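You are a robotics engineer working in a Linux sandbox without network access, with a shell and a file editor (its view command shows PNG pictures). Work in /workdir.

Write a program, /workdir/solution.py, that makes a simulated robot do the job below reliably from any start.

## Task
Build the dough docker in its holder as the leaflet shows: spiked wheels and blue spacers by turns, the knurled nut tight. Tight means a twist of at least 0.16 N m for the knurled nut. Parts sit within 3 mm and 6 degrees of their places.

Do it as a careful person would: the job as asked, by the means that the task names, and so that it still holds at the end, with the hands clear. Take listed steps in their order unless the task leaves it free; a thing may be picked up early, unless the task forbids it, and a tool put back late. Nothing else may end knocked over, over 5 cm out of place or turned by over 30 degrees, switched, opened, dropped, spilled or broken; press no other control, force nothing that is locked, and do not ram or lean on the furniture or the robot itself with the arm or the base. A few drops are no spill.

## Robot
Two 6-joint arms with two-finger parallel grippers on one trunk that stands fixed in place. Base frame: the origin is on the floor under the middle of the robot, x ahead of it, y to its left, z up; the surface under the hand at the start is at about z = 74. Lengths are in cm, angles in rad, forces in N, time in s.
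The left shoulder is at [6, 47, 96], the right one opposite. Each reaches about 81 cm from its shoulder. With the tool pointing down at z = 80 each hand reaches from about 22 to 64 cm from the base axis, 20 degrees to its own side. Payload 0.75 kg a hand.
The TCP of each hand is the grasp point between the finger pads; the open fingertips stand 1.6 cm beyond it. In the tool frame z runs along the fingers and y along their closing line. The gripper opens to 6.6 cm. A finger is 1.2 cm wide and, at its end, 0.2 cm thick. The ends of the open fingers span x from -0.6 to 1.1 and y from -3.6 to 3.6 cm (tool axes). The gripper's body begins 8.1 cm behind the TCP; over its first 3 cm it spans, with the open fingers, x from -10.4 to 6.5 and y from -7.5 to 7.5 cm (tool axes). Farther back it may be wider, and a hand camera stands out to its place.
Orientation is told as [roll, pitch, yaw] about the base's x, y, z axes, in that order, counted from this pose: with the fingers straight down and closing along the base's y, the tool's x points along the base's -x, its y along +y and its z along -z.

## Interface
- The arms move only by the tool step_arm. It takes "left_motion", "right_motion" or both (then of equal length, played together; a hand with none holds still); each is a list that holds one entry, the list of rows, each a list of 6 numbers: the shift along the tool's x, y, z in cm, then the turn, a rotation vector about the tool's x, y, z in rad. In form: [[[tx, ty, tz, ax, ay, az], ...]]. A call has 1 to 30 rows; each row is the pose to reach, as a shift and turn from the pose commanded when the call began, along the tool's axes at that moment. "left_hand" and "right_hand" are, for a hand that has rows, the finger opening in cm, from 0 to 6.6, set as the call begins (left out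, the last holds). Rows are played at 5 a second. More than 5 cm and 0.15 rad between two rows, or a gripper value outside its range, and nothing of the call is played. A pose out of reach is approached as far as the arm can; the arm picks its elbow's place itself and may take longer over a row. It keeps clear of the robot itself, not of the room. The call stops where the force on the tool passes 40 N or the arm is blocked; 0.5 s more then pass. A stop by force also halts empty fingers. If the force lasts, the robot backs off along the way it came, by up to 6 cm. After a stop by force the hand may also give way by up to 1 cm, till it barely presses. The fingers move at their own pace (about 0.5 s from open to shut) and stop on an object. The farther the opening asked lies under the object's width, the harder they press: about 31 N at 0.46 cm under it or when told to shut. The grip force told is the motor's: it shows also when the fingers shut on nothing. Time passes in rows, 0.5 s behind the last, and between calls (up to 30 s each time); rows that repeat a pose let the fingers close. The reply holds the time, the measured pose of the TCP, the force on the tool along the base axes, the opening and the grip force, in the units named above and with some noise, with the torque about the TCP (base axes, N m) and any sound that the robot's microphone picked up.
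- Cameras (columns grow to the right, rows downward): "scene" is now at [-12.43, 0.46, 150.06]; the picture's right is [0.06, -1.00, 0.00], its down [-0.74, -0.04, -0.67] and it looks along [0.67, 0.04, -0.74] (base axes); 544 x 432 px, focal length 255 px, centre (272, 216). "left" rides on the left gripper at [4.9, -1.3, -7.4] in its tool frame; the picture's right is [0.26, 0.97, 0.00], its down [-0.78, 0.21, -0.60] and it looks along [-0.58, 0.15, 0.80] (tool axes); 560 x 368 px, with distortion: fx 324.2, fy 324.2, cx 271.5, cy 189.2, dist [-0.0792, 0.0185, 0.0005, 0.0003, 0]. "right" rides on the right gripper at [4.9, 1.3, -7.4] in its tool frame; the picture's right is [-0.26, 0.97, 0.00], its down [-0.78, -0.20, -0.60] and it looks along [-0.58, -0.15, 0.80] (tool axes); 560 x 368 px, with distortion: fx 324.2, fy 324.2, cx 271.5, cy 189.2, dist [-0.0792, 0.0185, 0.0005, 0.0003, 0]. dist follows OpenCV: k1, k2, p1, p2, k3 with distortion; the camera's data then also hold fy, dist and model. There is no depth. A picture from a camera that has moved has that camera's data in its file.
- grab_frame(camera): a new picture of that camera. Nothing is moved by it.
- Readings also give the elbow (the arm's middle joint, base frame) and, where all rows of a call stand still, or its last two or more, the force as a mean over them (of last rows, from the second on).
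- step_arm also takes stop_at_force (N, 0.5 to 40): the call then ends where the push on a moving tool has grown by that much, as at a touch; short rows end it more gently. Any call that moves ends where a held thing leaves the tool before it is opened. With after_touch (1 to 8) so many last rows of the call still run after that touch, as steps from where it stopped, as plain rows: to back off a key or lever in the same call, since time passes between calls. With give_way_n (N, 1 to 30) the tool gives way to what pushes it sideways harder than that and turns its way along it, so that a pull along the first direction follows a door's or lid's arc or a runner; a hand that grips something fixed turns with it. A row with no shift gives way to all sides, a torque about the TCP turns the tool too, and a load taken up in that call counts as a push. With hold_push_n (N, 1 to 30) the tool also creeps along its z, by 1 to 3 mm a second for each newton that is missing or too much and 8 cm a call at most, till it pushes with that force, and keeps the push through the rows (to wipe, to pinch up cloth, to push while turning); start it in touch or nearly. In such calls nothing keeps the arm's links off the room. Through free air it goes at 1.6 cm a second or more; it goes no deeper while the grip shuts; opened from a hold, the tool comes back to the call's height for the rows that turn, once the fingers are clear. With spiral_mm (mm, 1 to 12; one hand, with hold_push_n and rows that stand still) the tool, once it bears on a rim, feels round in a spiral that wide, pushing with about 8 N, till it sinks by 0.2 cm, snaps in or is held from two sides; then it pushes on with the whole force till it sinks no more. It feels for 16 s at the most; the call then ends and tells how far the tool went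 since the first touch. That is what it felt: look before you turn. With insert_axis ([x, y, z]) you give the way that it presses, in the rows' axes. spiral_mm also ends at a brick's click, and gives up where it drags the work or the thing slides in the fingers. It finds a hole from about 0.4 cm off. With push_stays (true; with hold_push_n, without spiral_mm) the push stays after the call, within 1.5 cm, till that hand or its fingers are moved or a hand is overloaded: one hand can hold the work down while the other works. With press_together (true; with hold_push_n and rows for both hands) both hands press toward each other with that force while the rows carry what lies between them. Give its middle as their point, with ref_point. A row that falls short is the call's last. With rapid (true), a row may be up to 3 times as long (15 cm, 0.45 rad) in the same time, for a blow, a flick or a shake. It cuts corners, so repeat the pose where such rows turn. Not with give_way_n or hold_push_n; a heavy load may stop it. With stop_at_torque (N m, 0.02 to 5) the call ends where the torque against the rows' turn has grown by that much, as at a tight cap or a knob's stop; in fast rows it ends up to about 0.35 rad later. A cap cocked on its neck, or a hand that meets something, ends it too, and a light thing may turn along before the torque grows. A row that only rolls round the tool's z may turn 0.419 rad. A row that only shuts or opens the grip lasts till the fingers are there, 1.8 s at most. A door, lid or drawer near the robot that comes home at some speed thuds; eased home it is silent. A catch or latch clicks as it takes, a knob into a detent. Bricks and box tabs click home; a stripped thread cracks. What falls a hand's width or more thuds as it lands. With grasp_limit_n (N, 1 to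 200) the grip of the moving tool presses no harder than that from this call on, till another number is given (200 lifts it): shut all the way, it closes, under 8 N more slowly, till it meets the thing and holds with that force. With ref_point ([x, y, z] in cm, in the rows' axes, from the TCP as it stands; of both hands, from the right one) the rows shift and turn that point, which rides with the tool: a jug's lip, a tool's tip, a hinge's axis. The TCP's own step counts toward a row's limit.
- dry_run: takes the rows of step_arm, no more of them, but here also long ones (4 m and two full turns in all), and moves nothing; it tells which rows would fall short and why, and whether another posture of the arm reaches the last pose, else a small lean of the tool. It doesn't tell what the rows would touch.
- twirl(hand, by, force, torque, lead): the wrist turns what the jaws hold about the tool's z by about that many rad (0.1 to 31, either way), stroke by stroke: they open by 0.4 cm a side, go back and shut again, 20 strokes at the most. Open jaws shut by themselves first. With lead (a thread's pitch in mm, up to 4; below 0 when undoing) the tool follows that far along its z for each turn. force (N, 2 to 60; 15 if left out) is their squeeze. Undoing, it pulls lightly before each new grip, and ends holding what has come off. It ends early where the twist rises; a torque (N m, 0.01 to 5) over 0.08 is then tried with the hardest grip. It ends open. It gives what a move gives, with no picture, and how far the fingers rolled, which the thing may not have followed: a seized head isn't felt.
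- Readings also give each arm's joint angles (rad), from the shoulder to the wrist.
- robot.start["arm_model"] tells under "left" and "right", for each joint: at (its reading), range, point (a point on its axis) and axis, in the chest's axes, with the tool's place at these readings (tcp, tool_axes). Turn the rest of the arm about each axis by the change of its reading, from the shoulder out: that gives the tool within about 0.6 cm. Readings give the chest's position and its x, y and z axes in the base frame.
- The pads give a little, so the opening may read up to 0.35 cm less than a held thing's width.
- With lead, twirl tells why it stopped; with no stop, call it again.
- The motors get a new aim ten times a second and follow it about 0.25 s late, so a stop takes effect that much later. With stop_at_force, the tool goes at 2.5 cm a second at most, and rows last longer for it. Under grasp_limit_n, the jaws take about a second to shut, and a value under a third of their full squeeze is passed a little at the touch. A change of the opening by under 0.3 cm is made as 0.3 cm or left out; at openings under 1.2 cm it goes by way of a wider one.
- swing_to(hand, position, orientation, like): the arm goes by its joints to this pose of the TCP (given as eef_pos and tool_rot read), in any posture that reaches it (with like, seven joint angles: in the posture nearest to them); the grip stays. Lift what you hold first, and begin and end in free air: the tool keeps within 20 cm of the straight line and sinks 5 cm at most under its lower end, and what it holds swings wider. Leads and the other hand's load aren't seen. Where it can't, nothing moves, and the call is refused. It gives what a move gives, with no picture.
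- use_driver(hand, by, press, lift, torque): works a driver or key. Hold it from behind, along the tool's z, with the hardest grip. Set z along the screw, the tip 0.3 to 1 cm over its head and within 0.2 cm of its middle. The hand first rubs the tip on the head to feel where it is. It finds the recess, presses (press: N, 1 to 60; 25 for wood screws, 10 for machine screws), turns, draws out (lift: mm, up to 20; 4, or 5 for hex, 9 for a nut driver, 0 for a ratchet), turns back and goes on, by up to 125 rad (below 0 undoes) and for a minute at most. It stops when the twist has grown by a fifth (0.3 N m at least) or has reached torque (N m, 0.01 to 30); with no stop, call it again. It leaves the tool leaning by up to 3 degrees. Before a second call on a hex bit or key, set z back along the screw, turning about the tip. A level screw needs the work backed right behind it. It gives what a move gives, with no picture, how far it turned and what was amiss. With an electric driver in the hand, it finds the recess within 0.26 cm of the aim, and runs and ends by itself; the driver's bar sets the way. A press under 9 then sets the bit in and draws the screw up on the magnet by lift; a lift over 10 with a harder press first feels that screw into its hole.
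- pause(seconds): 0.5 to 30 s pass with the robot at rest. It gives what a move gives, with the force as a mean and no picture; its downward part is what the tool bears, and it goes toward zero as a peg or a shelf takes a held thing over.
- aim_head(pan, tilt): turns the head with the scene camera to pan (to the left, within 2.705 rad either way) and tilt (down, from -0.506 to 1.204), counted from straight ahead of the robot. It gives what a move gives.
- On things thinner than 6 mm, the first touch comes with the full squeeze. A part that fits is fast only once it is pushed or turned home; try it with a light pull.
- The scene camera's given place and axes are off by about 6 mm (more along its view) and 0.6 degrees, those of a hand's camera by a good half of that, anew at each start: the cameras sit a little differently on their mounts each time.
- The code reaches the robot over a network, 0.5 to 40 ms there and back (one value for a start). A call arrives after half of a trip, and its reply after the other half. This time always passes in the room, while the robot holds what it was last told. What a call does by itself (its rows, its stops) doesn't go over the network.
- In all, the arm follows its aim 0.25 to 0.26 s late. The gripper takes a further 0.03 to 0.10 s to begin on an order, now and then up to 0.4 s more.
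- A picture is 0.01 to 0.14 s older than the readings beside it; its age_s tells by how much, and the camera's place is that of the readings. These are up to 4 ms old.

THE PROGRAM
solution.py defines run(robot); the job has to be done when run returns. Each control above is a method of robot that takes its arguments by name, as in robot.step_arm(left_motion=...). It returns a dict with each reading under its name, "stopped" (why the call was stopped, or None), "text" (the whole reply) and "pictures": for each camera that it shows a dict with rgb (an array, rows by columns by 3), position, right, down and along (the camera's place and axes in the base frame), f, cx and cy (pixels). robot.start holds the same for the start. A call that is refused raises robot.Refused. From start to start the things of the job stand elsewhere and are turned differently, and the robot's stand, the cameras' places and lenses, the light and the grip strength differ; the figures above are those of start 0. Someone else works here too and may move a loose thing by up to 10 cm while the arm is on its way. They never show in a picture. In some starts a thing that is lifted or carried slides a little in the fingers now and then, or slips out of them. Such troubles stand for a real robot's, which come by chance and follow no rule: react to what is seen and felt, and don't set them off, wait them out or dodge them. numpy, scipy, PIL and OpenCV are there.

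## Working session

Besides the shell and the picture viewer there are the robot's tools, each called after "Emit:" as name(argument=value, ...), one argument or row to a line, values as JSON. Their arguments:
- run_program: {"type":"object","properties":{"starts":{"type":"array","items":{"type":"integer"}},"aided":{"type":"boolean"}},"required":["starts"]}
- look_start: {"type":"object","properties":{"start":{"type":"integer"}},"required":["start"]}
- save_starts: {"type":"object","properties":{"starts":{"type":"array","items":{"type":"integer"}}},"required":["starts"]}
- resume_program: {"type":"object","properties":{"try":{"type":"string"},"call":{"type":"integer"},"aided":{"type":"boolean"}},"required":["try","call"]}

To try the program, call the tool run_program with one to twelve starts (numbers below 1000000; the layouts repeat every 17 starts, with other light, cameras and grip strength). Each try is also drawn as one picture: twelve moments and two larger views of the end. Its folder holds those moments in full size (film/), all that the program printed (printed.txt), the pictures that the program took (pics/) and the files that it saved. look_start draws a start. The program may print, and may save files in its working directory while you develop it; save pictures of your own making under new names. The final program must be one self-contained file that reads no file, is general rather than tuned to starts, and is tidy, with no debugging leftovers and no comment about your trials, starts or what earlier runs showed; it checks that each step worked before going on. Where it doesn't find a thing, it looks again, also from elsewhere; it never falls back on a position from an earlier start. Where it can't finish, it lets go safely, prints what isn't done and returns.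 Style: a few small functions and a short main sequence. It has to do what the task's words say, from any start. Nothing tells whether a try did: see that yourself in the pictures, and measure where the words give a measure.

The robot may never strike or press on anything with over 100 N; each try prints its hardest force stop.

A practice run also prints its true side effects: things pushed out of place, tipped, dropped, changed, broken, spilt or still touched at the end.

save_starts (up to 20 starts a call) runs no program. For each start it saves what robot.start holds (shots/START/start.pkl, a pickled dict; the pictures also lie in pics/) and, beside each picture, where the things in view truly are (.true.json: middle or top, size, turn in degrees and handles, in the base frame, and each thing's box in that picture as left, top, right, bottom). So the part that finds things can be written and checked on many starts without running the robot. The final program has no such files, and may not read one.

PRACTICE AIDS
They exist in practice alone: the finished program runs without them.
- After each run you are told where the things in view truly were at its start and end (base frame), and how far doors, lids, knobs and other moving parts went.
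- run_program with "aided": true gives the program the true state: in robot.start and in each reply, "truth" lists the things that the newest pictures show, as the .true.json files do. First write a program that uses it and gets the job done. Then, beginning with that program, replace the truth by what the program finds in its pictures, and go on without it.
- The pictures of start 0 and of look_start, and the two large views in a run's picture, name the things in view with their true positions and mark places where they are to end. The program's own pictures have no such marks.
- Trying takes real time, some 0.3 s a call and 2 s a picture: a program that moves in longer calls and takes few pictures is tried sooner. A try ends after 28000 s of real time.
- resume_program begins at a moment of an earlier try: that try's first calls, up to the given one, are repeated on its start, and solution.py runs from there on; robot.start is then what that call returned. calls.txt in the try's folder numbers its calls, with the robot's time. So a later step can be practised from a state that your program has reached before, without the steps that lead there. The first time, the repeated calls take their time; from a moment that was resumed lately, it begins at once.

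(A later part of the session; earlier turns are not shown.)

```bash
cd /workdir && cat src/d_arm.py src/e_maps.py src/f_bench.py
```

```text
# ---------------------------------------------------------------- the arms

UPPER_ARM, FOREARM, HAND = np.array([5.955, 0, 30]), 30.0, 19.98
LOWEST = np.array([-3.0, -1.7, 0.3, -3.0, 0.15, -3.03])
HIGHEST = np.array([3.0, 1.215, 3.05, 3.0, 2.17, 3.03])
SPARE = np.array([0.1, 0.04, 0.33, 0.2, 0.15, 0.1])
OPEN = 6.6
# Balls (x, y, z, radius) that enclose the hand, and a finger whose pad lies at y = 0.
HAND_BALLS = np.array([(0, 5.5, -9.2, 2.4), (0, -5.5, -9.2, 2.4), (0, 0, -10, 3.2), (4.7, 1, -8.6, 2.2),
                       (4.7, -1, -8.6, 2.2), (-6, 0, -12.2, 3), (-10, 0, -12.2, 3.2), (0, 0, -15, 4), (0, 0, -20, 4)])
FINGER_BALLS = np.array([(0.3, 0.1, 1.2, 0.55), (0.25, 0.45, 0.2, 0.9), (0.1, 0.9, -1.6, 1.4),
                         (0, 1.5, -4.2, 2.3), (0, 2, -7, 2.3)])


class Arm:
    """An arm with soft, sticky joints whose readings are off by fixed errors.

    Joints are given as they are read; poses as they truly are.
    """

    def __init__(self, robot, side, errors):
        self.robot, self.side = robot, side
        self.sign = 1 if side == "left" else -1
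        self.shoulder = np.array([6, 47 * self.sign, 96.0])
        self.rest = tool((34, 42 * self.sign, TABLE + 27), np.pi - 0.5 * self.sign)
        self.errors = errors  # of the six joints, then of the camera's mount
        self.sag = np.zeros(6)
        self.held = None  # a thing, with its pose in the tool's axes
        self.read(robot.start)
        self.aim = self.forward(self.joints)
        self.mount = inverse(self.aim) @ camera_pose(robot.start["pictures"][side])
        self.mount[:3, 3] = 4.855, -1.29 * self.sign, -7.385

    def links(self, joints):
        """The poses of the elbow and of the TCP."""
        elbow = shift(*self.shoulder) @ turn(z=joints[0]) @ turn(y=joints[1]) @ shift(*UPPER_ARM) @ turn(y=joints[2])
        wrist = elbow @ shift(z=FOREARM) @ turn(z=joints[3]) @ turn(y=joints[4]) @ turn(z=joints[5])
        return elbow, wrist @ shift(z=HAND)

    def forward(self, joints):
        return self.links(joints)[1]

    def backward(self, pose):
        x, y, z = pose[:3, 3] - HAND * pose[:3, 2] - self.shoulder
        upper, kink = norm(UPPER_ARM), np.arctan2(UPPER_ARM[0], UPPER_ARM[2])
        bend = np.arccos(np.clip((x * x + y * y + z * z - upper ** 2 - FOREARM ** 2) / (2 * upper * FOREARM), -1, 1))
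        pitch = np.arctan2(np.hypot(x, y), z) - np.arctan2(FOREARM * np.sin(bend), upper + FOREARM * np.cos(bend))
        wrist = turn(y=-pitch - bend) @ turn(z=-np.arctan2(y, x)) @ pose
        return np.array([np.arctan2(y, x), pitch - kink, bend + kink, np.arctan2(wrist[1, 2], wrist[0, 2]),
                         np.arccos(np.clip(wrist[2, 2], -1, 1)), np.arctan2(wrist[2, 1], -wrist[2, 0])])

    def joints_for(self, pose):
        return self.backward(pose) - self.errors[:6]

    def reaches(self, pose, spare=1.0):
        joints = self.joints_for(pose)
        return (joints > LOWEST + spare * SPARE).all() and (joints < HIGHEST - spare * SPARE).all()

    def eased(self, pose, point):
        """The pose, leaned about a point toward the shoulder as far as the arm's reach asks."""
        axis = np.cross((0, 0, 1), self.shoulder - point)
        for lean in (0, 0.1, 0.2):
            leaned = shift(*point) @ turn(*lean * axis / norm(axis)) @ shift(*-point) @ pose
            if self.reaches(leaned):
                break
        return leaned

    @property
    def pose(self):
        return self.forward(self.joints + self.errors[:6])

    def camera(self, joints, errors):
        return self.forward(joints + errors[:6]) @ self.mount @ moved(errors[6:])

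    def balls(self, joints, opening=None, bare=False):
        """Balls that enclose the forearm, the hand and, unless bare, its load."""
        elbow, pose = self.links(joints + self.errors[:6])
        finger = FINGER_BALLS + (0, (self.opening if opening is None else opening) / 2, 0, 0)
        hand = np.r_[HAND_BALLS, finger, finger * (1, -1, 1, 1)]
        if self.held and not bare:
            kind = self.held.kind
            load = FRAME_BALLS if kind is FRAME else np.array([(0, 0, kind.thickness / 2, kind.radius)])
            hand = np.r_[hand, np.c_[apply(self.held.pose, load[:, :3]), load[:, 3]]]
        forearm = apply(elbow, [(0, 0, z) for z in (0, 8, 16, 24)])
        return np.r_[np.c_[apply(pose, hand[:, :3]), hand[:, 3]], np.c_[forearm, [4] * 4]]

    def path(self, stops):
        """Joint angles through some stops, as far apart as rows may be."""
        path = [stops[0]]
        for stop in stops[1:]:
            fine = [self.forward(joints) for joints in np.linspace(path[-1], stop, 7)]
            steps = np.array([step_between(*pair) for pair in zip(fine, fine[1:])])
            count = 6 * max(norm(steps[:, :3], axis=1).max() / 4.7, norm(steps[:, 3:], axis=1).max() / 0.14)
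            path += list(np.linspace(path[-1], stop, int(count) + 2)[1:])
        return path

    def read(self, reply):
        pose = shift(*reply[self.side + "_eef_pos"])
        pose[:3, :3] = Rotation.from_euler("xyz", reply[self.side + "_tool_rot"]).as_matrix()
        self.joints = self.backward(pose @ turn(y=np.pi))
        self.opening = reply[self.side + "_opening"]
        self.twist = reply[self.side + "_torque"][2]
        self.stopped = reply.get("stopped") or ""

    def look(self):
        picture = self.robot.grab_frame(camera=self.side)["pictures"][self.side]
        return View(picture, self.camera(self.joints, self.errors))

    def friction(self, joints):
        """How far the aim must lead each joint to move it."""
        reach = norm(self.forward(joints)[:2, 3] - self.shoulder[:2])
        return np.array([4, 2 + 0.15 * reach, 4.5, 1.5, 1.5, 4]) / 1000

    def play(self, aims, opening=None, **options):
        """Plays the aims as rows; tells whether all were played."""
        for first in range(0, len(aims), 30):
            rows = aims[first:first + 30]
            call = {self.side + "_motion": [[step_between(self.aim, pose).tolist() for pose in rows]]}
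            if opening is not None:
                call[self.side + "_hand"] = float(opening)
            reply = self.robot.step_arm(**call, **options)
            self.read(reply)
            short = self.stopped or "out of reach" in reply["text"]
            if "measured one" in self.stopped:
                self.aim = self.forward(self.joints)
            else:
                self.aim = self.forward(self.joints - self.sag) if short or "hold_push_n" in options else rows[-1]
            if self.held and self.opening < 0.4:
                self.let_go(OPEN)
                raise Unfinished(f"something slipped out of the {self.side} hand")
            if short:
                return False
        return True

    def grip(self, opening, **options):
        self.play([self.aim] * 4, opening, **options)

    def let_go(self, opening):
        self.held = None
        self.grip(opening)

    def roll(self, angle, opening=None, pace=0.41, **options):
        """Turns the last joint alone to an angle."""
        by = angle - self.backward(self.aim)[5]
        steps = np.linspace(0, by, int(abs(by) / pace) + 2)
        return self.play([self.aim @ turn(z=step) for step in steps], opening, **options)

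    def follow(self, path, opening=None, free=True):
        """Moves through a list of joint angles, leading each joint by its friction.

        In free air, what is left of the lag is taken as the sag of the joints.
        """
        aims, before = [self.aim], self.joints
        for joints in np.clip(path, LOWEST, HIGHEST):
            way = np.sign(joints - before) * (abs(joints - before) > 0.0008)
            lead, before = way * self.friction(joints), joints
            aim = self.forward(joints - self.sag + lead)
            step = step_between(aims[-1], aim)
            aims += [aim] if norm(step[:3]) < 4.9 and norm(step[3:]) < 0.147 else line(aims[-1], aim, 4.5)
        played = self.play(aims[1:] + aims[-1:], opening)
        if played and free:
            self.sag += (self.joints - joints) * abs(way)
        return played

    def slide(self, goal, opening=None, free=True, pitch=1.5):
        """Moves straight to a pose."""
        return self.follow([self.joints_for(pose) for pose in line(self.pose, goal, pitch)], opening, free)

    def miss(self, goal):
        step = step_between(self.pose, goal)
        return max(norm(step[:3]), 6 * norm(step[3:]))

    def settle(self, goal, within=0.1, tries=4):
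        """Moves straight to a pose and corrects till the readings show that it is there."""
        for _ in range(tries):
            if self.miss(goal) < within:
                return True
            self.slide(goal)
        return self.miss(goal) < within

    def sink(self, goal):
        """Comes slowly down to a pose; tells how high over it the hand stays."""
        self.slide(goal, free=False, pitch=0.7)
        return self.pose[2, 3] - goal[2, 3]

    def land(self, goal):
        """As sink, but aims lower for as long as that brings the hand nearer."""
        high, lower = np.inf, 0
        for _ in range(3):
            before, high = high, self.sink(lifted(goal, -lower)) - lower
            if high < 0.15 or high > before - 0.1:
                break
            lower += min(high, 0.6)
        return high


# ---------------------------------------------------------------- the table from above

CELL, CORNER = 0.25, np.array([12.0, -62.0])
GRID = np.moveaxis(np.mgrid[:300, :496], 0, 2) * CELL + CORNER


def cell(point):
    return tuple(np.clip(np.round((np.asarray(point)[..., :2] - CORNER) / CELL).astype(int),
                         0, np.array(GRID.shape[:2]) - 1).T)


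def disc(radius):
    size = 2 * int(radius / CELL) + 1
    return cv2.getStructuringElement(cv2.MORPH_ELLIPSE, (size, size))


class Overhead:
    """A view laid out just over the table, as shares of the colours that things have."""

    def __init__(self, view):
        pixels = view.project(np.dstack([GRID, np.full(GRID.shape[:2], TABLE + 1)]))
        self.seen = sample(1 - view.hidden, pixels) > 0
        light, green, blue = cv2.split(sample(view.colour, pixels))
        smooth = cv2.blur(green, (9, 9)) - 0.3 * cv2.blur(abs(blue), (9, 9))
        self.colours = np.zeros((5, *light.shape), np.float32)
        self.table = self.light = np.zeros_like(self.seen)
        if self.seen.sum() < 100:
            return
        table = self.seen & (smooth >= np.percentile(smooth[self.seen], 75))
        other = np.clip((np.median(green[table]) - green - 0.025) / 0.05, 0, 1)
        blue = blue - np.median(blue[table])
        around = cv2.medianBlur(np.clip(light * 40, 0, 255).astype(np.uint8), 41) / 40
        self.colours[BLUE] = np.clip((blue - 0.15) / 0.2, 0, 1)
        self.colours[WOOD] = np.clip((-blue - 0.3) / 0.2, 0, 1)
        grey = other * (1 - self.colours[BLUE]) * (1 - self.colours[WOOD])
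        self.colours[DARK] = other * np.clip((np.percentile(light[table], 90) + 0.1 - light) / 0.2, 0, 1)
        self.colours[STEEL] = grey * np.clip((light - around + 0.5) / 0.3, 0, 1)
        self.colours[CREAM] = grey * np.clip((light - around) / 0.15, 0, 1)
        self.table = self.seen & (other < 0.5) & (self.colours[BLUE] < 0.5)
        self.light = self.seen & ~self.table & (light > np.median(light[table]) - 0.1)

    def matches(self, kind, least):
        """The places where the kind's patches show, and not around them: (score, pose), best first."""
        reach = int(max(norm(patch[:, :2], axis=1).max() for patch in sum(kind.patches.values(), [])) / CELL) + 8
        coarse = 2 if reach > 30 else 1
        shrink = lambda image: cv2.blur(np.float32(image), (coarse, coarse))[::coarse, ::coarse]
        images = {colour: shrink(self.colours[colour] * self.seen) for colour in kind.patches}
        scores = np.zeros((len(kind.turns), *shrink(self.seen).shape), np.float32)
        for score, yaw in zip(scores, kind.turns):
            for colour, patches in kind.patches.items():
                shape = np.zeros((2 * reach + 1,) * 2, np.uint8)
                for patch in patches:
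                    corners = apply(turn(z=yaw), patch)[:, 1::-1] / CELL + reach
                    cv2.fillConvexPoly(shape, cv2.convexHull(np.int32(corners * 16)), 1, shift=4)
                around = cv2.dilate(shape, disc(1.3)) - cv2.dilate(shape, disc(0.3))
                kernel = shrink(shape) / shrink(shape).sum() - shrink(around) / shrink(around).sum()
                score += cv2.filter2D(images[colour], -1, kernel, borderType=cv2.BORDER_CONSTANT) / len(images)
        best = scores.max(0)
        peaks = np.argwhere((best > least) & (best == cv2.dilate(best, disc(max(kind.radius, 1.5)))))
        found = [(best[i, j], upright([*GRID[i * coarse, j * coarse], TABLE], kind.turns[scores[:, i, j].argmax()]))
                 for i, j in peaks]
        return sorted(found, key=lambda match: -match[0])

    def share(self, pose, inner, outer):
        """How much of a band round a place is seen to be bare table."""
        distance = norm(GRID - pose[:2, 3], axis=2)
        return self.table[(distance >= inner) & (distance < outer)].mean()


# ---------------------------------------------------------------- the bench and what lies on it

# A way to do something: the poses that an arm goes through, and the width of what it grips.
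Option = namedtuple("Option", "cost arm poses width", defaults=(None,))
YAWS = np.radians(range(0, 360, 15))
ROBOT_BASE = Obstacle(shift(-33, 0, 0), (50, 70), 0, 84.0)
ON_TABLE = np.array([1, 1, 0.05, 0.005, 0.005, 0.2])


def footprint(thing):
    """What a thing that lies or stands on the table keeps a hand away from."""
    if thing.kind is HOLDER:
        return [Obstacle(thing.pose, (12.5, 5), 0, TABLE + 1),
                Obstacle(thing.pose @ SOCKET, (0, 0), RING_RADIUS, TABLE + RING_TOP),
                Obstacle(thing.pose @ shift(7.2), (1.25, 2.2), 0, TABLE + 10.9)]
    if thing.kind.radius:
        return [Obstacle(thing.pose, (0, 0), thing.kind.radius, TABLE + thing.kind.thickness)]
    boxes = [(solid.corners.min(0), solid.corners.max(0)) for solid in thing.kind.solids]
    return [Obstacle(thing.pose @ shift(*(low + high) / 2), (high - low)[:2] / 2, 0, TABLE + high[2])
            for low, high in boxes]


def gap(obstacle, points):
    """How far points lie beside an obstacle."""
    flat = (points[..., :2] - obstacle.pose[:2, 3]) @ obstacle.pose[:2, :2]
    beyond = abs(flat) - obstacle.half
    return norm(np.maximum(beyond, 0), axis=-1) + np.minimum(beyond.max(-1), 0) - obstacle.radius


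def overlaps(thing, others, margin=0.0):
    """Whether a thing's outline comes within a margin of any of the others."""
    corners = apply(thing.pose, np.vstack([solid.corners for solid in thing.kind.solids]))
    return any(gap(obstacle, corners).min() < margin for other in others for obstacle in footprint(other))


def wide(width):
    """The opening with which to come at a thing."""
    return min(OPEN, width + 1.8)


class Bench:
    """Both arms, what is known of the table, and how to get about over it."""

    def __init__(self, robot):
        self.robot = robot
        self.state = np.zeros(27)  # the errors of both arms, then the holder's x, y and yaw
        self.doubt = np.diag(np.r_[([0.02] * 3 + [0.05] * 3 + [0.3] * 3 + [0.004] * 3) * 2, 5, 5, 0.3] ** 2)
        self.left, self.right = Arm(robot, "left", self.state[:12]), Arm(robot, "right", self.state[12:24])
        self.arms = [self.left, self.right]
        self.holder = None
        self.things = []
        self.built = []
        self.bare = np.zeros(GRID.shape[:2], bool)
        self.seen = np.zeros(GRID.shape[:2], bool)
        self.room = 50 - GRID[..., 0]  # how far each place is from the leaflet
        self.whim = np.zeros(6)  # a liking for some postures, so that a step is tried anew in another way
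        self.chance = np.random.default_rng(0)

    @property
    def seat(self):
        return self.holder.pose @ SEAT

    def free_arms(self, point):
        """The arms that hold nothing, the nearest to a point first."""
        return sorted((arm for arm in self.arms if not arm.held), key=lambda arm: norm(arm.shoulder - point))

    def loose(self):
        """How many things of each name should be lying on the table."""
        return (Counter(kind.name for kind in ORDER[len(self.built):])
                - Counter(arm.held.kind.name for arm in self.arms if arm.held))

    def lying(self, kind):
        return [thing for thing in self.things if thing.kind.name == kind.name]

    def inside(self, points):
        """How far points lie within the table top, as far as it has been seen."""
        top = np.zeros(self.bare.shape, np.uint8)
        cv2.fillConvexPoly(top, cv2.convexHull(cv2.findNonZero(cv2.erode(np.uint8(self.bare), disc(1)))), 1)
        return cv2.distanceTransform(top, cv2.DIST_L2, 5)[cell(points)] * CELL

    def other(self, arm):
        return self.right if arm is self.left else self.left

    def obstacles(self, but=()):
        """All that stands in a hand's way but the given things; the holder's fork and the handle in it always do."""
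        obstacles = [ROBOT_BASE] + [part for thing in self.things if thing not in but for part in footprint(thing)]
        if self.holder:
            plate, socket, fork = footprint(self.holder)
            handle = Obstacle(self.holder.pose @ shift(4), (7, 0), 1.3, TABLE + 11.4)
            if self.built:
                socket = socket._replace(radius=WHEEL.radius, top=self.seat[2, 3])
            obstacles += [fork] + [handle] * bool(self.built) + [plate, socket] * (self.holder not in but)
        return obstacles

    def clearance(self, balls, obstacles, others):
        """The least gap between some balls and the obstacles, the leaflet or the other arm's balls."""
        centres, radii = balls[:, :3], balls[:, 3]
        height = centres[:, 2] - TABLE
        beside = np.array([gap(obstacle, centres) for obstacle in obstacles] + [self.room[cell(centres)] + 0.25 * height])
        above = centres[:, 2] - np.array([obstacle.top for obstacle in obstacles] + [TABLE + 27])[:, None]
        gaps = np.hypot(np.maximum(beside, 0), np.maximum(above, 0)) + np.minimum(np.maximum(beside, above), 0)
        apart = norm(centres[:, None] - others[:, :3], axis=2) - others[:, 3]
        return (np.minimum(gaps.min(0), apart.min(1)) - radii).min()

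    def choose(self, options, but=()):
        """The cheapest option whose poses are all in reach and clear once an empty other hand is parked, or None."""
        obstacles, ranked = self.obstacles(but), []
        for option in options:
            arm = option.arm
            if all(arm.reaches(pose) for pose in option.poses):
                path = [arm.joints_for(pose) for pose in option.poses]
                strain = np.maximum(0, 3 - np.minimum(path - LOWEST, HIGHEST - np.array(path)) / SPARE).max(0).sum()
                effort = 0.3 * abs(path[0] - arm.joints).max() + 0.3 * strain + self.whim @ np.sin(2 * path[0])
                ranked.append((option.cost + effort, option, path))
        best, least = None, np.inf
        for cost, option, path in sorted(ranked, key=lambda entry: entry[0]):
            if cost < least:
                balls = np.vstack([option.arm.balls(joints, option.width and wide(option.width)) for joints in path])
                other = self.other(option.arm)
                others = other.balls(other.joints if other.held else other.joints_for(other.rest), bare=other.held in but)
                room = self.clearance(balls, obstacles, others)
                cost += 2 * max(0, 1.2 - room)
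                if room > 0 and cost < least:
                    best, least = option._replace(cost=cost), cost
        return best

    def route(self, arm, goal):
        """Joint angles that lead to a pose without touching anything, by a detour if need be."""
        obstacles = self.obstacles() + [Obstacle(np.eye(4), (200, 200), 0, TABLE)]
        start, end, rest = arm.joints, arm.joints_for(goal), arm.joints_for(arm.rest)
        others = self.other(arm).balls(self.other(arm).joints)
        at_ends = min(self.clearance(arm.balls(joints), obstacles, others) for joints in (start, end))
        lifts = [np.array([0, -lift, 0, 0, 0, 0]) for lift in (0.12, 0.25, 0.4, 0.6)]
        asides = self.chance.normal(0, 0.3, (40, 6))
        detours = ([[]] + [stops for lift in lifts for stops in ([(start + end) / 2 + lift], [start + lift, end + lift])]
                   + [[start + lift, rest, end + lift] for lift in lifts] + [[(start + end) / 2 + aside] for aside in asides])
        tried = []
        for stops in detours:
            path = arm.path(np.clip([start, *stops, end], LOWEST, HIGHEST))
            checked = path[1:] + [(one + two) / 2 for one, two in zip(path, path[1:])]
            tried.append((self.clearance(np.vstack([arm.balls(joints) for joints in checked]), obstacles, others), path[1:]))
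            if tried[-1][0] >= min(2.5, at_ends - 0.3):
                break
        room, path = max(tried, key=lambda entry: entry[0])
        if room < min(0.7, at_ends - 0.5):
            raise Unfinished(f"no free way for the {arm.side} arm")
        return path

    def travel(self, arm, goal, opening=None):
        """Takes a hand through free air to a pose, first parking the other if it is empty."""
        if goal is not arm.rest and not self.other(arm).held:
            self.park(self.other(arm))
        for _ in range(3):
            if arm.follow(self.route(arm, goal), opening):
                return
        raise Unfinished(f"the {arm.side} arm was stopped on its way")

    def park(self, arm):
        if arm.miss(arm.rest) > 5:
            self.travel(arm, arm.rest)

    def look(self, arm):
        """A picture by a hand's camera, with the fingers marked as hiding what is behind them."""
        view = arm.look()
        view.hide(finger_solids(arm.opening), arm.pose)
        return view

    def work(self):
        """The solids of the holder and of what stands in it."""
        stack = [Solid(lathed((2.8, COLLAR), (2.8, 0)))] * (len(self.built) > 1)
        return HOLDER.solids + [solid._replace(corners=apply(SEAT, solid.corners))
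                                for solid in (FRAME.solids + stack) * bool(self.built)]

    def find_holder(self, view, spread):
        """The holder's pose by its plate; what stands on the plate tells which way round it is."""
        solids, fits = self.work(), []
        starts = [pose @ turn(z=yaw) @ shift(along) for _, pose in Overhead(view).matches(HOLDER, 0.3)[:2]
                  for yaw in (0, np.pi) for along in (0, -1.2, 1.2)]
        for start in starts + ([self.holder.pose] if self.holder else []):
            fit = view.fit(solids, start, spread, (14, 10, 7, 5, 3, 2))
            rest = view.fit([Solid(PLATE)] + solids[1:], fit.pose, [0.03] * 3 + [0.001] * 3, (2,))
            fits.append(fit._replace(support=(fit.support + rest.support) / 2))
        return best_of(fits)

    def hide_known(self, view):
        """Marks what the robot, the holder and the work in it hide in a view."""
        view.hide([Solid(block((15, 17.5), (y, y + 10), (TABLE + 3, 83.5))) for y in range(-70, 70, 10)], np.eye(4))
        view.hide(self.work(), self.holder.pose)

    def note(self, view):
        """Enters the loose things that a view shows, and drops those that have left their place."""
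        self.hide_known(view)
        overhead, found = Overhead(view), [self.holder]
        for group in [LYING_FRAMES] * ("frame" in self.loose()) + [[WHEEL], [SPACER], [NUT]]:
            matches = [(score, Thing(kind, pose)) for kind in group for score, pose in overhead.matches(kind, 0.35)[:9]]
            for score, thing in sorted(matches, key=lambda match: -match[0]):
                kind, pose = thing.kind, thing.pose
                if self.room[cell(pose[:3, 3])] < 1 or overlaps(thing, found, -0.3):
                    continue
                fit = view.fit(kind.solids, pose, ON_TABLE, (5, 3, 2))
                if fit.support > (0.7 if kind.radius else 0.55):
                    found.append(Thing(kind, fit.pose))
                elif score > 0.6 and (not kind.radius or overhead.share(pose, kind.radius + 0.8, kind.radius + 1.4) > 0.9):
                    found.append(thing)
        self.things = found[1:] + [
            old for old in self.things
            if not overlaps(old, [new for new in found if new.kind.name == old.kind.name], 0.5 if old.kind.radius else 50)
            and overhead.share(old.pose, 0, (old.kind.radius or 4) + 1) < 0.97]
        self.bare[overhead.seen] = overhead.table[overhead.seen]
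        self.seen |= cv2.erode(np.uint8(overhead.seen), disc(2)) > 0

    def viewpoints(self, arm, point, distance, slant=0.0):
        """Poses from which the camera sees a point in front of the fingers, best at some slant."""
        sight = arm.mount[:3, 3] + distance * np.array([-np.sin(0.43), 0, np.cos(0.43)])
        poses = [(abs(abs(lean - 0.43) - slant), tool(point, yaw, lean) @ shift(*-sight))
                 for yaw in YAWS for lean in (-0.45, -0.2, 0.1, 0.4, 0.7, 0.95)]
        return [Option(cost, arm, [pose]) for cost, pose in poses if (pose @ arm.mount)[0, 3] > 23]

    def look_at(self, point, distance):
        """Looks at a point with the free hand that is best placed for it."""
        for arm in self.free_arms(point):
            option = self.choose(self.viewpoints(arm, point, distance))
            if option:
                self.travel(arm, option.poses[0], OPEN)
                return self.look(arm)
        return None

    def learn(self, predict, seen, noise):
        """Kalman update of the state by a pose seen in a camera's axes; refuses a wild one."""
        state = self.state.copy()
        for _ in range(3):
            expected = predict(state)
            slopes = np.array([step_between(expected, predict(state + 1e-5 * unit)) for unit in np.eye(27)]).T / 1e-5
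            miss = step_between(expected, seen) + slopes @ (state - self.state)
            weight = inverse(slopes @ self.doubt @ slopes.T + noise)
            gain = self.doubt @ slopes.T @ weight
            state = self.state + gain @ miss
        if miss @ weight @ miss > 40:
            return False
        self.state[:] = state
        self.doubt -= gain @ slopes @ self.doubt
        return True

    def errors_in(self, state, arm):
        return state[:12] if arm is self.left else state[12:24]

    def learn_mount(self, arm):
        """Finds how the camera sits on its mount, from the outline of the fingers."""
        view = arm.look()
        fits = [view.fit(finger_solids(arm.opening), arm.pose @ shift(*offset), [0.4] * 3 + [0.008] * 3, (24, 16, 10, 6, 3, 2))
                for offset in block(*[(-0.3, 0, 0.3)] * 3)]
        fit = best_of(fits)
        return fit.support > 0.85 and self.learn(
            lambda state: inverse(arm.mount @ moved(self.errors_in(state, arm)[6:])), inverse(view.pose) @ fit.pose,
            fit.covariance + np.diag([0.01] * 3 + [0.004] * 3) ** 2)

    def learn_from_holder(self, arm, view):
        """Learns the arm's errors and the holder's place from a view of the holder."""
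        fit = self.find_holder(view, [1.5] * 3 + [0.06] * 3)
        fit = fit.support > 0.6 and view.fit(self.work(), fit.pose, [3] * 3 + [0.1] * 3, (4, 3, 2))
        if not fit or fit.support < 0.7 or np.trace(fit.covariance[:3, :3]) > 0.1:
            return False

        def predict(state):
            camera = arm.camera(arm.joints, self.errors_in(state, arm))
            return inverse(camera) @ upright((*state[24:26], TABLE), state[26])

        seen, noise = inverse(view.pose) @ fit.pose, fit.covariance + np.diag([0.12] * 3 + [0.003] * 3) ** 2
        if not self.learn(predict, seen, noise):
            self.holder_moved(fit.pose)
            if not self.learn(predict, seen, noise):
                return False
        view.pose = arm.camera(arm.joints, arm.errors)
        self.holder = Thing(HOLDER, upright((*self.state[24:26], TABLE), self.state[26]))
        return True

    def holder_moved(self, pose):
        self.holder = Thing(HOLDER, pose)
        self.state[24:] = *pose[:2, 3], heading(pose)
        self.doubt[24:], self.doubt[:, 24:] = 0, 0
        self.doubt[24:, 24:] = np.diag([5, 5, 0.3]) ** 2
```

```bash
cd /workdir && cat src/g_survey.py src/h_pick.py src/i_holder.py
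```

```text
# ---------------------------------------------------------------- getting to know the bench

def learn_mounts(bench):
    """Looks at each hand's fingers against the table, from its rest or from further in."""
    for arm in bench.arms:
        for inward in (0, 8, 16):
            bench.travel(arm, shift(y=-inward * arm.sign) @ arm.rest, OPEN)
            if bench.learn_mount(arm):
                break


def head_view(bench):
    for arm in bench.arms:
        bench.park(arm)
    picture = bench.robot.grab_frame(camera="scene")["pictures"]["scene"]
    return View(picture, camera_pose(picture))


def find_leaflet(bench, view):
    """Keeps the hands from the wide light patches in the far half of the table."""
    light = np.uint8(Overhead(view).light & (GRID[..., 0] > 45) & (abs(GRID[..., 1]) < 45))
    light = cv2.morphologyEx(light, cv2.MORPH_OPEN, disc(0.5))
    outlines = cv2.findContours(light, cv2.RETR_EXTERNAL, cv2.CHAIN_APPROX_SIMPLE)[0]
    free = np.ones_like(light)
    for outline in outlines:
        if cv2.contourArea(outline) * CELL ** 2 > 80:
            cv2.fillConvexPoly(free, cv2.convexHull(outline), 0)
    outside, inside = (cv2.distanceTransform(side, cv2.DIST_L2, 5) * CELL for side in (free, 1 - free))
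    bench.room = np.minimum(outside, 50) - inside


def locate_holder(bench):
    """Finds the holder with the head's camera, turning the head if need be; gives that view."""
    for pan, tilt in ((0, 0.9), (0.15, 1.0), (-0.15, 0.8), (0, 0.7)):
        view = head_view(bench)
        fit = bench.find_holder(view, [2, 2, 0.3, 0.01, 0.01, 0.1])
        if fit.support > 0.5:
            bench.holder_moved(upright((*fit.pose[:2, 3], TABLE), heading(fit.pose)))
            return view
        bench.robot.aim_head(pan=pan, tilt=tilt)
    raise Unfinished("the holder is not to be seen")


def calibrate(bench, arm, count):
    """Learns an arm's errors and the holder's place from some views of the holder, in unlike postures."""
    used, failed = [], 0
    while len(used) - failed < count:
        options = [option._replace(cost=option.cost + sum(3 * np.exp(-norm(arm.joints_for(option.poses[0]) - joints))
                                                          for joints in used))
                   for option in bench.viewpoints(arm, bench.holder.pose[:3, 3], 33)]
        option = bench.choose(options)
        if option is None or failed == 5:
            raise Unfinished(f"the {arm.side} camera does not find the holder")
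        bench.travel(arm, option.poses[0], OPEN)
        used.append(arm.joints)
        view = bench.look(arm)
        if bench.learn_from_holder(arm, view):
            bench.note(view)
        elif (failed := failed + 1) % 2 == 0:
            locate_holder(bench)


def search(bench):
    """Looks over the table, where it is least seen, till all the loose things are known; tells whether they are."""
    def complete():
        return not bench.loose() - Counter(thing.kind.name for thing in bench.things)

    area = (GRID[..., 0] > 18) & (GRID[..., 0] < 72) & (abs(GRID[..., 1]) < 52) & (bench.room > 1)
    area &= gap(footprint(bench.holder)[0], GRID) > 3
    for distance in (30, 26):
        while not complete():
            unseen = cv2.blur(np.float32(area & ~bench.seen), (61, 61)) * (area & ~bench.seen)
            unseen /= 1 + (GRID[..., 1] / 30) ** 2
            if unseen.max() < 0.02:
                break
            spot = GRID.reshape(-1, 2)[unseen.argmax()]
            view = bench.look_at(np.r_[spot, TABLE], distance)
            if view:
                bench.note(view)
            bench.seen |= norm(GRID - spot, axis=2) < 6
        bench.seen[:] = False
    return complete()


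def survey(bench):
    learn_mounts(bench)
    view = locate_holder(bench)
    find_leaflet(bench, view)
    bench.note(view)
    for arm in bench.arms:
        calibrate(bench, arm, 3)
    search(bench)


# ---------------------------------------------------------------- picking up and putting down

PAD_X, HOVER = 0.3, shift(z=-4.5)
LEANS = (0, 0.2, 0.45, 0.65, -0.3)
FAR_LEANS = (0, 0.3, -0.3, 0.6, -0.6, -0.75, -0.9)


def table_grip(point, yaw, lean, pad_x=PAD_X):
    """The tool pose whose pads lie over a point of the table, with the fingertips just clear of it."""
    height = 0.12 + 0.5 * abs(np.sin(lean)) + 0.55 * np.cos(lean)
    return tool(point + (0, 0, height), yaw, lean) @ shift(-pad_x, 0, -1.1)


def part_grips(thing, ways):
    """The grips on a round part for some (cost, arm, lean); on a wheel each finger lies between two spikes."""
    yaws = heading(thing.pose) + (YAWS[1::2] if thing.kind is WHEEL else YAWS)
    return [Option(cost, arm, [grip @ HOVER, grip], 2 * thing.kind.radius)
            for cost, arm, lean in ways for yaw in yaws for grip in [table_grip(thing.pose[:3, 3], yaw, lean)]]


def withdraw(arm, width):
    """Lets go and backs out along the fingers."""
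    arm.let_go(wide(width))
    arm.slide(arm.pose @ HOVER)


def shut_on(arm, width, **options):
    """Shuts the fingers; unless they meet that width, the hand backs out again."""
    arm.grip(0, **options)
    if not width - 0.55 < arm.opening < width + 0.2:
        withdraw(arm, width)
        raise Unfinished("the fingers did not get hold")


def take(arm, grip, width):
    for short in (2.8, 1.6):
        arm.slide(grip @ shift(z=-short), wide(width))
    arm.land(grip)
    shut_on(arm, width)


def measure(bench, arm, thing):
    """Looks at a thing from close by and gives it as it lies now."""
    view = bench.look(arm)
    bench.note(view)
    near = [(norm(other.pose[:2, 3] - thing.pose[:2, 3]), other) for other in bench.things
            if other.kind.name == thing.kind.name]
    distance, found = min(near, key=lambda entry: entry[0], default=(np.inf, None))
    if distance < 3:
        fit = view.seek(found.kind.solids, found.pose, [0.6, 0.6, 0.4, 0.005, 0.005, 0.1], 1.0, (8, 5, 3, 2))
        if fit.support > (0.65 if found.kind.radius else 0.45):
            found.pose = fit.pose
            return found
        bench.things.remove(found)
    raise Unfinished(f"the {thing.kind.name} is not where it was")


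def easiest(bench, things, grips):
    """Of some things, the one that has the best of all grips(thing), or None."""
    found = [(option.cost, thing) for thing in things if (option := bench.choose(grips(thing), but=[thing]))]
    return min(found, key=lambda entry: entry[0], default=(0, None))[1]


def pick(bench, thing, grips):
    """Takes a thing up by the best of grips(thing), each a pose to look from and one to grip at; gives the arm."""
    for _ in range(3):
        option = thing and bench.choose(grips(thing), but=[thing])
        if option is None:
            break
        arm = option.arm
        bench.travel(arm, option.poses[0], OPEN)
        thing = measure(bench, arm, thing)
        option = bench.choose([one for one in grips(thing) if one.arm is arm and arm.miss(one.poses[0]) < 2.5], [thing])
        if option:
            take(arm, option.poses[1], option.width)
            bench.things.remove(thing)
            pose = inverse(arm.pose) @ thing.pose
            arm.held = Thing(thing.kind, pose) if thing.kind.radius else Thing(FRAME, pose @ thing.kind.lying)
            arm.slide(lifted(arm.pose, 5))
            return arm
    raise Unfinished("found no way to grip the next thing")


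def put_down(bench, arm, toward, avoid=()):
    """Lays what a hand holds on a free spot of the table, well in reach of the arm toward."""
    kind, held = arm.held.kind, arm.held.pose
    spots = GRID[::12, ::12].reshape(-1, 2)
    obstacles = bench.obstacles() + [footprint(thing)[0] for thing in avoid]
    room = np.min([gap(obstacle, spots) for obstacle in obstacles] + [bench.room[cell(spots)] - 4], axis=0)
    free = np.minimum(room, bench.inside(spots)) > (kind.radius or 8) + 3
    costs = 0.3 * np.maximum(norm(spots - toward.shoulder[:2], axis=1) - 52, 0) + 0.05 * norm(spots - arm.pose[:2, 3], axis=1)
    rests = [np.eye(4)] if kind.radius else [frame.lying for frame in LYING_FRAMES] + [shift(-8, 0, -FOOT)]
    poses = [(cost, upright((*spot, TABLE), yaw) @ rest @ inverse(held))
             for cost, spot in zip(costs[free], spots[free]) for yaw in YAWS[::2] for rest in rests]
    option = bench.choose([Option(cost, arm, [lifted(pose, 5), lifted(pose, 2)]) for cost, pose in poses if pose[2, 2] < -0.6])
    if option is None:
        raise Unfinished(f"no free spot for the {kind.name}")
    bench.travel(arm, option.poses[0])
    arm.land(lifted(option.poses[0], -4.9))
    place = arm.pose @ held
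    withdraw(arm, arm.opening)
    bench.things += [Thing(kind, upright((*place[:2, 3], TABLE), heading(place)))] * bool(kind.radius)


def move_part(bench, things, toward=None, avoid=()):
    """Carries one of some round parts to a better spot, with whichever hand can."""
    def grips(thing):
        return part_grips(thing, [(abs(lean), arm, lean) for arm in bench.arms if not arm.held for lean in FAR_LEANS])

    arm = pick(bench, easiest(bench, things, grips), grips)
    put_down(bench, arm, toward or arm, avoid)


# ---------------------------------------------------------------- bringing the holder in reach

# The tool's poses, in the frame's axes, for holding the axle's top with the closing line along the handle.
TOP_GRIPS = [(2 * abs(lean - 0.1), tool((0, 0, -2.3), yaw, lean) @ shift(-PAD_X, 0, -0.3))
             for yaw in (np.pi / 2, -np.pi / 2) for lean in (-0.5, -0.3, -0.1, 0.1, 0.3, 0.5)]


def straight_down(arm, point, roll=0.0):
    """The tool pose that points down at a point with the last joint at roll."""
    way = point - arm.shoulder
    pose = tool(point, np.arctan2(way[1], way[0]) + np.pi)
    return pose @ turn(z=roll - arm.joints_for(pose)[5])


def suits(bench, taker, holder, spare):
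    """Whether, with the holder there, one arm can set the frame in and either arm can turn the nut."""
    seat = holder @ SEAT
    return (any(arm.reaches(straight_down(arm, seat[:3, 3] + (0, 0, 1.8)), spare) for arm in bench.arms)
            and any(taker.reaches(seat @ grip, spare) and taker.reaches(lifted(seat @ grip, 4.5), spare)
                    for _, grip in TOP_GRIPS))


def trail(holder, way, length):
    """The holder on its way when it is pulled by its ring: it swings round as a trailer of some length does."""
    count, poses = int(norm(way) / 2) + 1, [holder @ SOCKET]
    for _ in range(count):
        front = poses[-1][:3, 3] + way / count
        tail = apply(poses[-1], (length, 0, 0)) - front
        poses.append(upright(front, np.arctan2(tail[1], tail[0])))
    return [Thing(HOLDER, pose @ inverse(SOCKET)) for pose in poses[1:]]


def plan_pull(bench, taker):
    """The least troublesome pull that makes the holder suit: its way, its sweep, and the things in that."""
    plans, socket = [], (bench.holder.pose @ SOCKET)[:3, 3]
    for way in block(range(-30, 11, 2), range(-24, 25, 2), [0]):
        trails = [trail(bench.holder.pose, way, length) for length in (16, 40)]
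        if all(suits(bench, taker, holders[-1].pose, 1.8) for holders in trails):
            sweep = sum(trails, [])
            corners = np.vstack([apply(holder.pose, PLATE) for holder in sweep])
            margin = min(bench.room[cell(corners)].min(), bench.inside(corners).min(), gap(ROBOT_BASE, corners).min() - 3)
            blockers = [thing for thing in bench.things if overlaps(thing, sweep, 0.7)]
            shoulders = np.array([arm.shoulder[:2] for arm in bench.arms if norm(socket + way - arm.shoulder) < 69])
            relays = sum(norm(shoulders - thing.pose[:2, 3], axis=1).min() > 66 for thing in bench.things if thing.kind.radius)
            cost = norm(way) + 5 * relays + sum(6 if thing.kind.radius else 40 for thing in blockers) + 20 * max(0, 2 - margin)
            plans.append((cost, way, sweep, blockers))
    if not plans:
        raise Unfinished("the holder cannot be brought in reach")
    return min(plans, key=lambda plan: plan[0])[1:]


def ring_grips(bench, way):
    """Ways to take the holder by its ring and pull it, best along the closing line."""
    point = (bench.holder.pose @ SOCKET)[:3, 3] + (0, 0, 1)
    grips = [(abs(lean) + 2 * abs(np.cos(yaw - np.arctan2(way[1], way[0]))), table_grip(point, yaw, lean))
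             for yaw in YAWS for lean in FAR_LEANS]
    return [Option(cost, arm, [grip @ shift(z=-9), grip, shift(*way) @ grip], 2 * RING_RADIUS)
            for cost, grip in grips for arm in bench.free_arms(point)]


def pull(bench, way):
    """Pulls the holder some way by its ring, and finds it again."""
    option = bench.choose(ring_grips(bench, way), but=[bench.holder])
    if option is None:
        raise Unfinished("no way to grip the holder")
    arm, (hover, grip, _) = option.arm, option.poses
    bench.travel(arm, hover, OPEN)
    fit = bench.look(arm).seek(HOLDER.solids, bench.holder.pose, [0.6, 0.6, 0.4, 0.01, 0.01, 0.03], 1.0)
    if fit.support < 0.55:
        raise Unfinished("the holder is not where it was")
    grip = shift(*(fit.pose @ SOCKET - bench.holder.pose @ SOCKET)[:3, 3]) @ grip
    take(arm, grip, option.width)
    start = arm.pose
    arm.slide(shift(*way * (1 + 2 / norm(way))) @ grip, free=False, pitch=0.7)
    arm.slide(lifted(arm.pose, 0.1), free=False)
    gone = (arm.pose - start)[:3, 3] * (1, 1, 0)
    withdraw(arm, option.width)
    bench.holder_moved(trail(bench.holder.pose, gone, 20)[-1].pose)
    calibrate(bench, arm, 1)


def bring_holder(bench, taker):
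    """Pulls the holder to where the arms can do their work, first clearing its way."""
    for _ in range(12):
        if suits(bench, taker, bench.holder.pose, 1.25):
            return
        way, sweep, blockers = plan_pull(bench, taker)
        if any(thing.kind.radius for thing in blockers):
            move_part(bench, [thing for thing in blockers if thing.kind.radius], avoid=sweep)
        else:
            pull(bench, way / np.ceil(norm(way) / 10))
    raise Unfinished("the holder did not come in reach")
```

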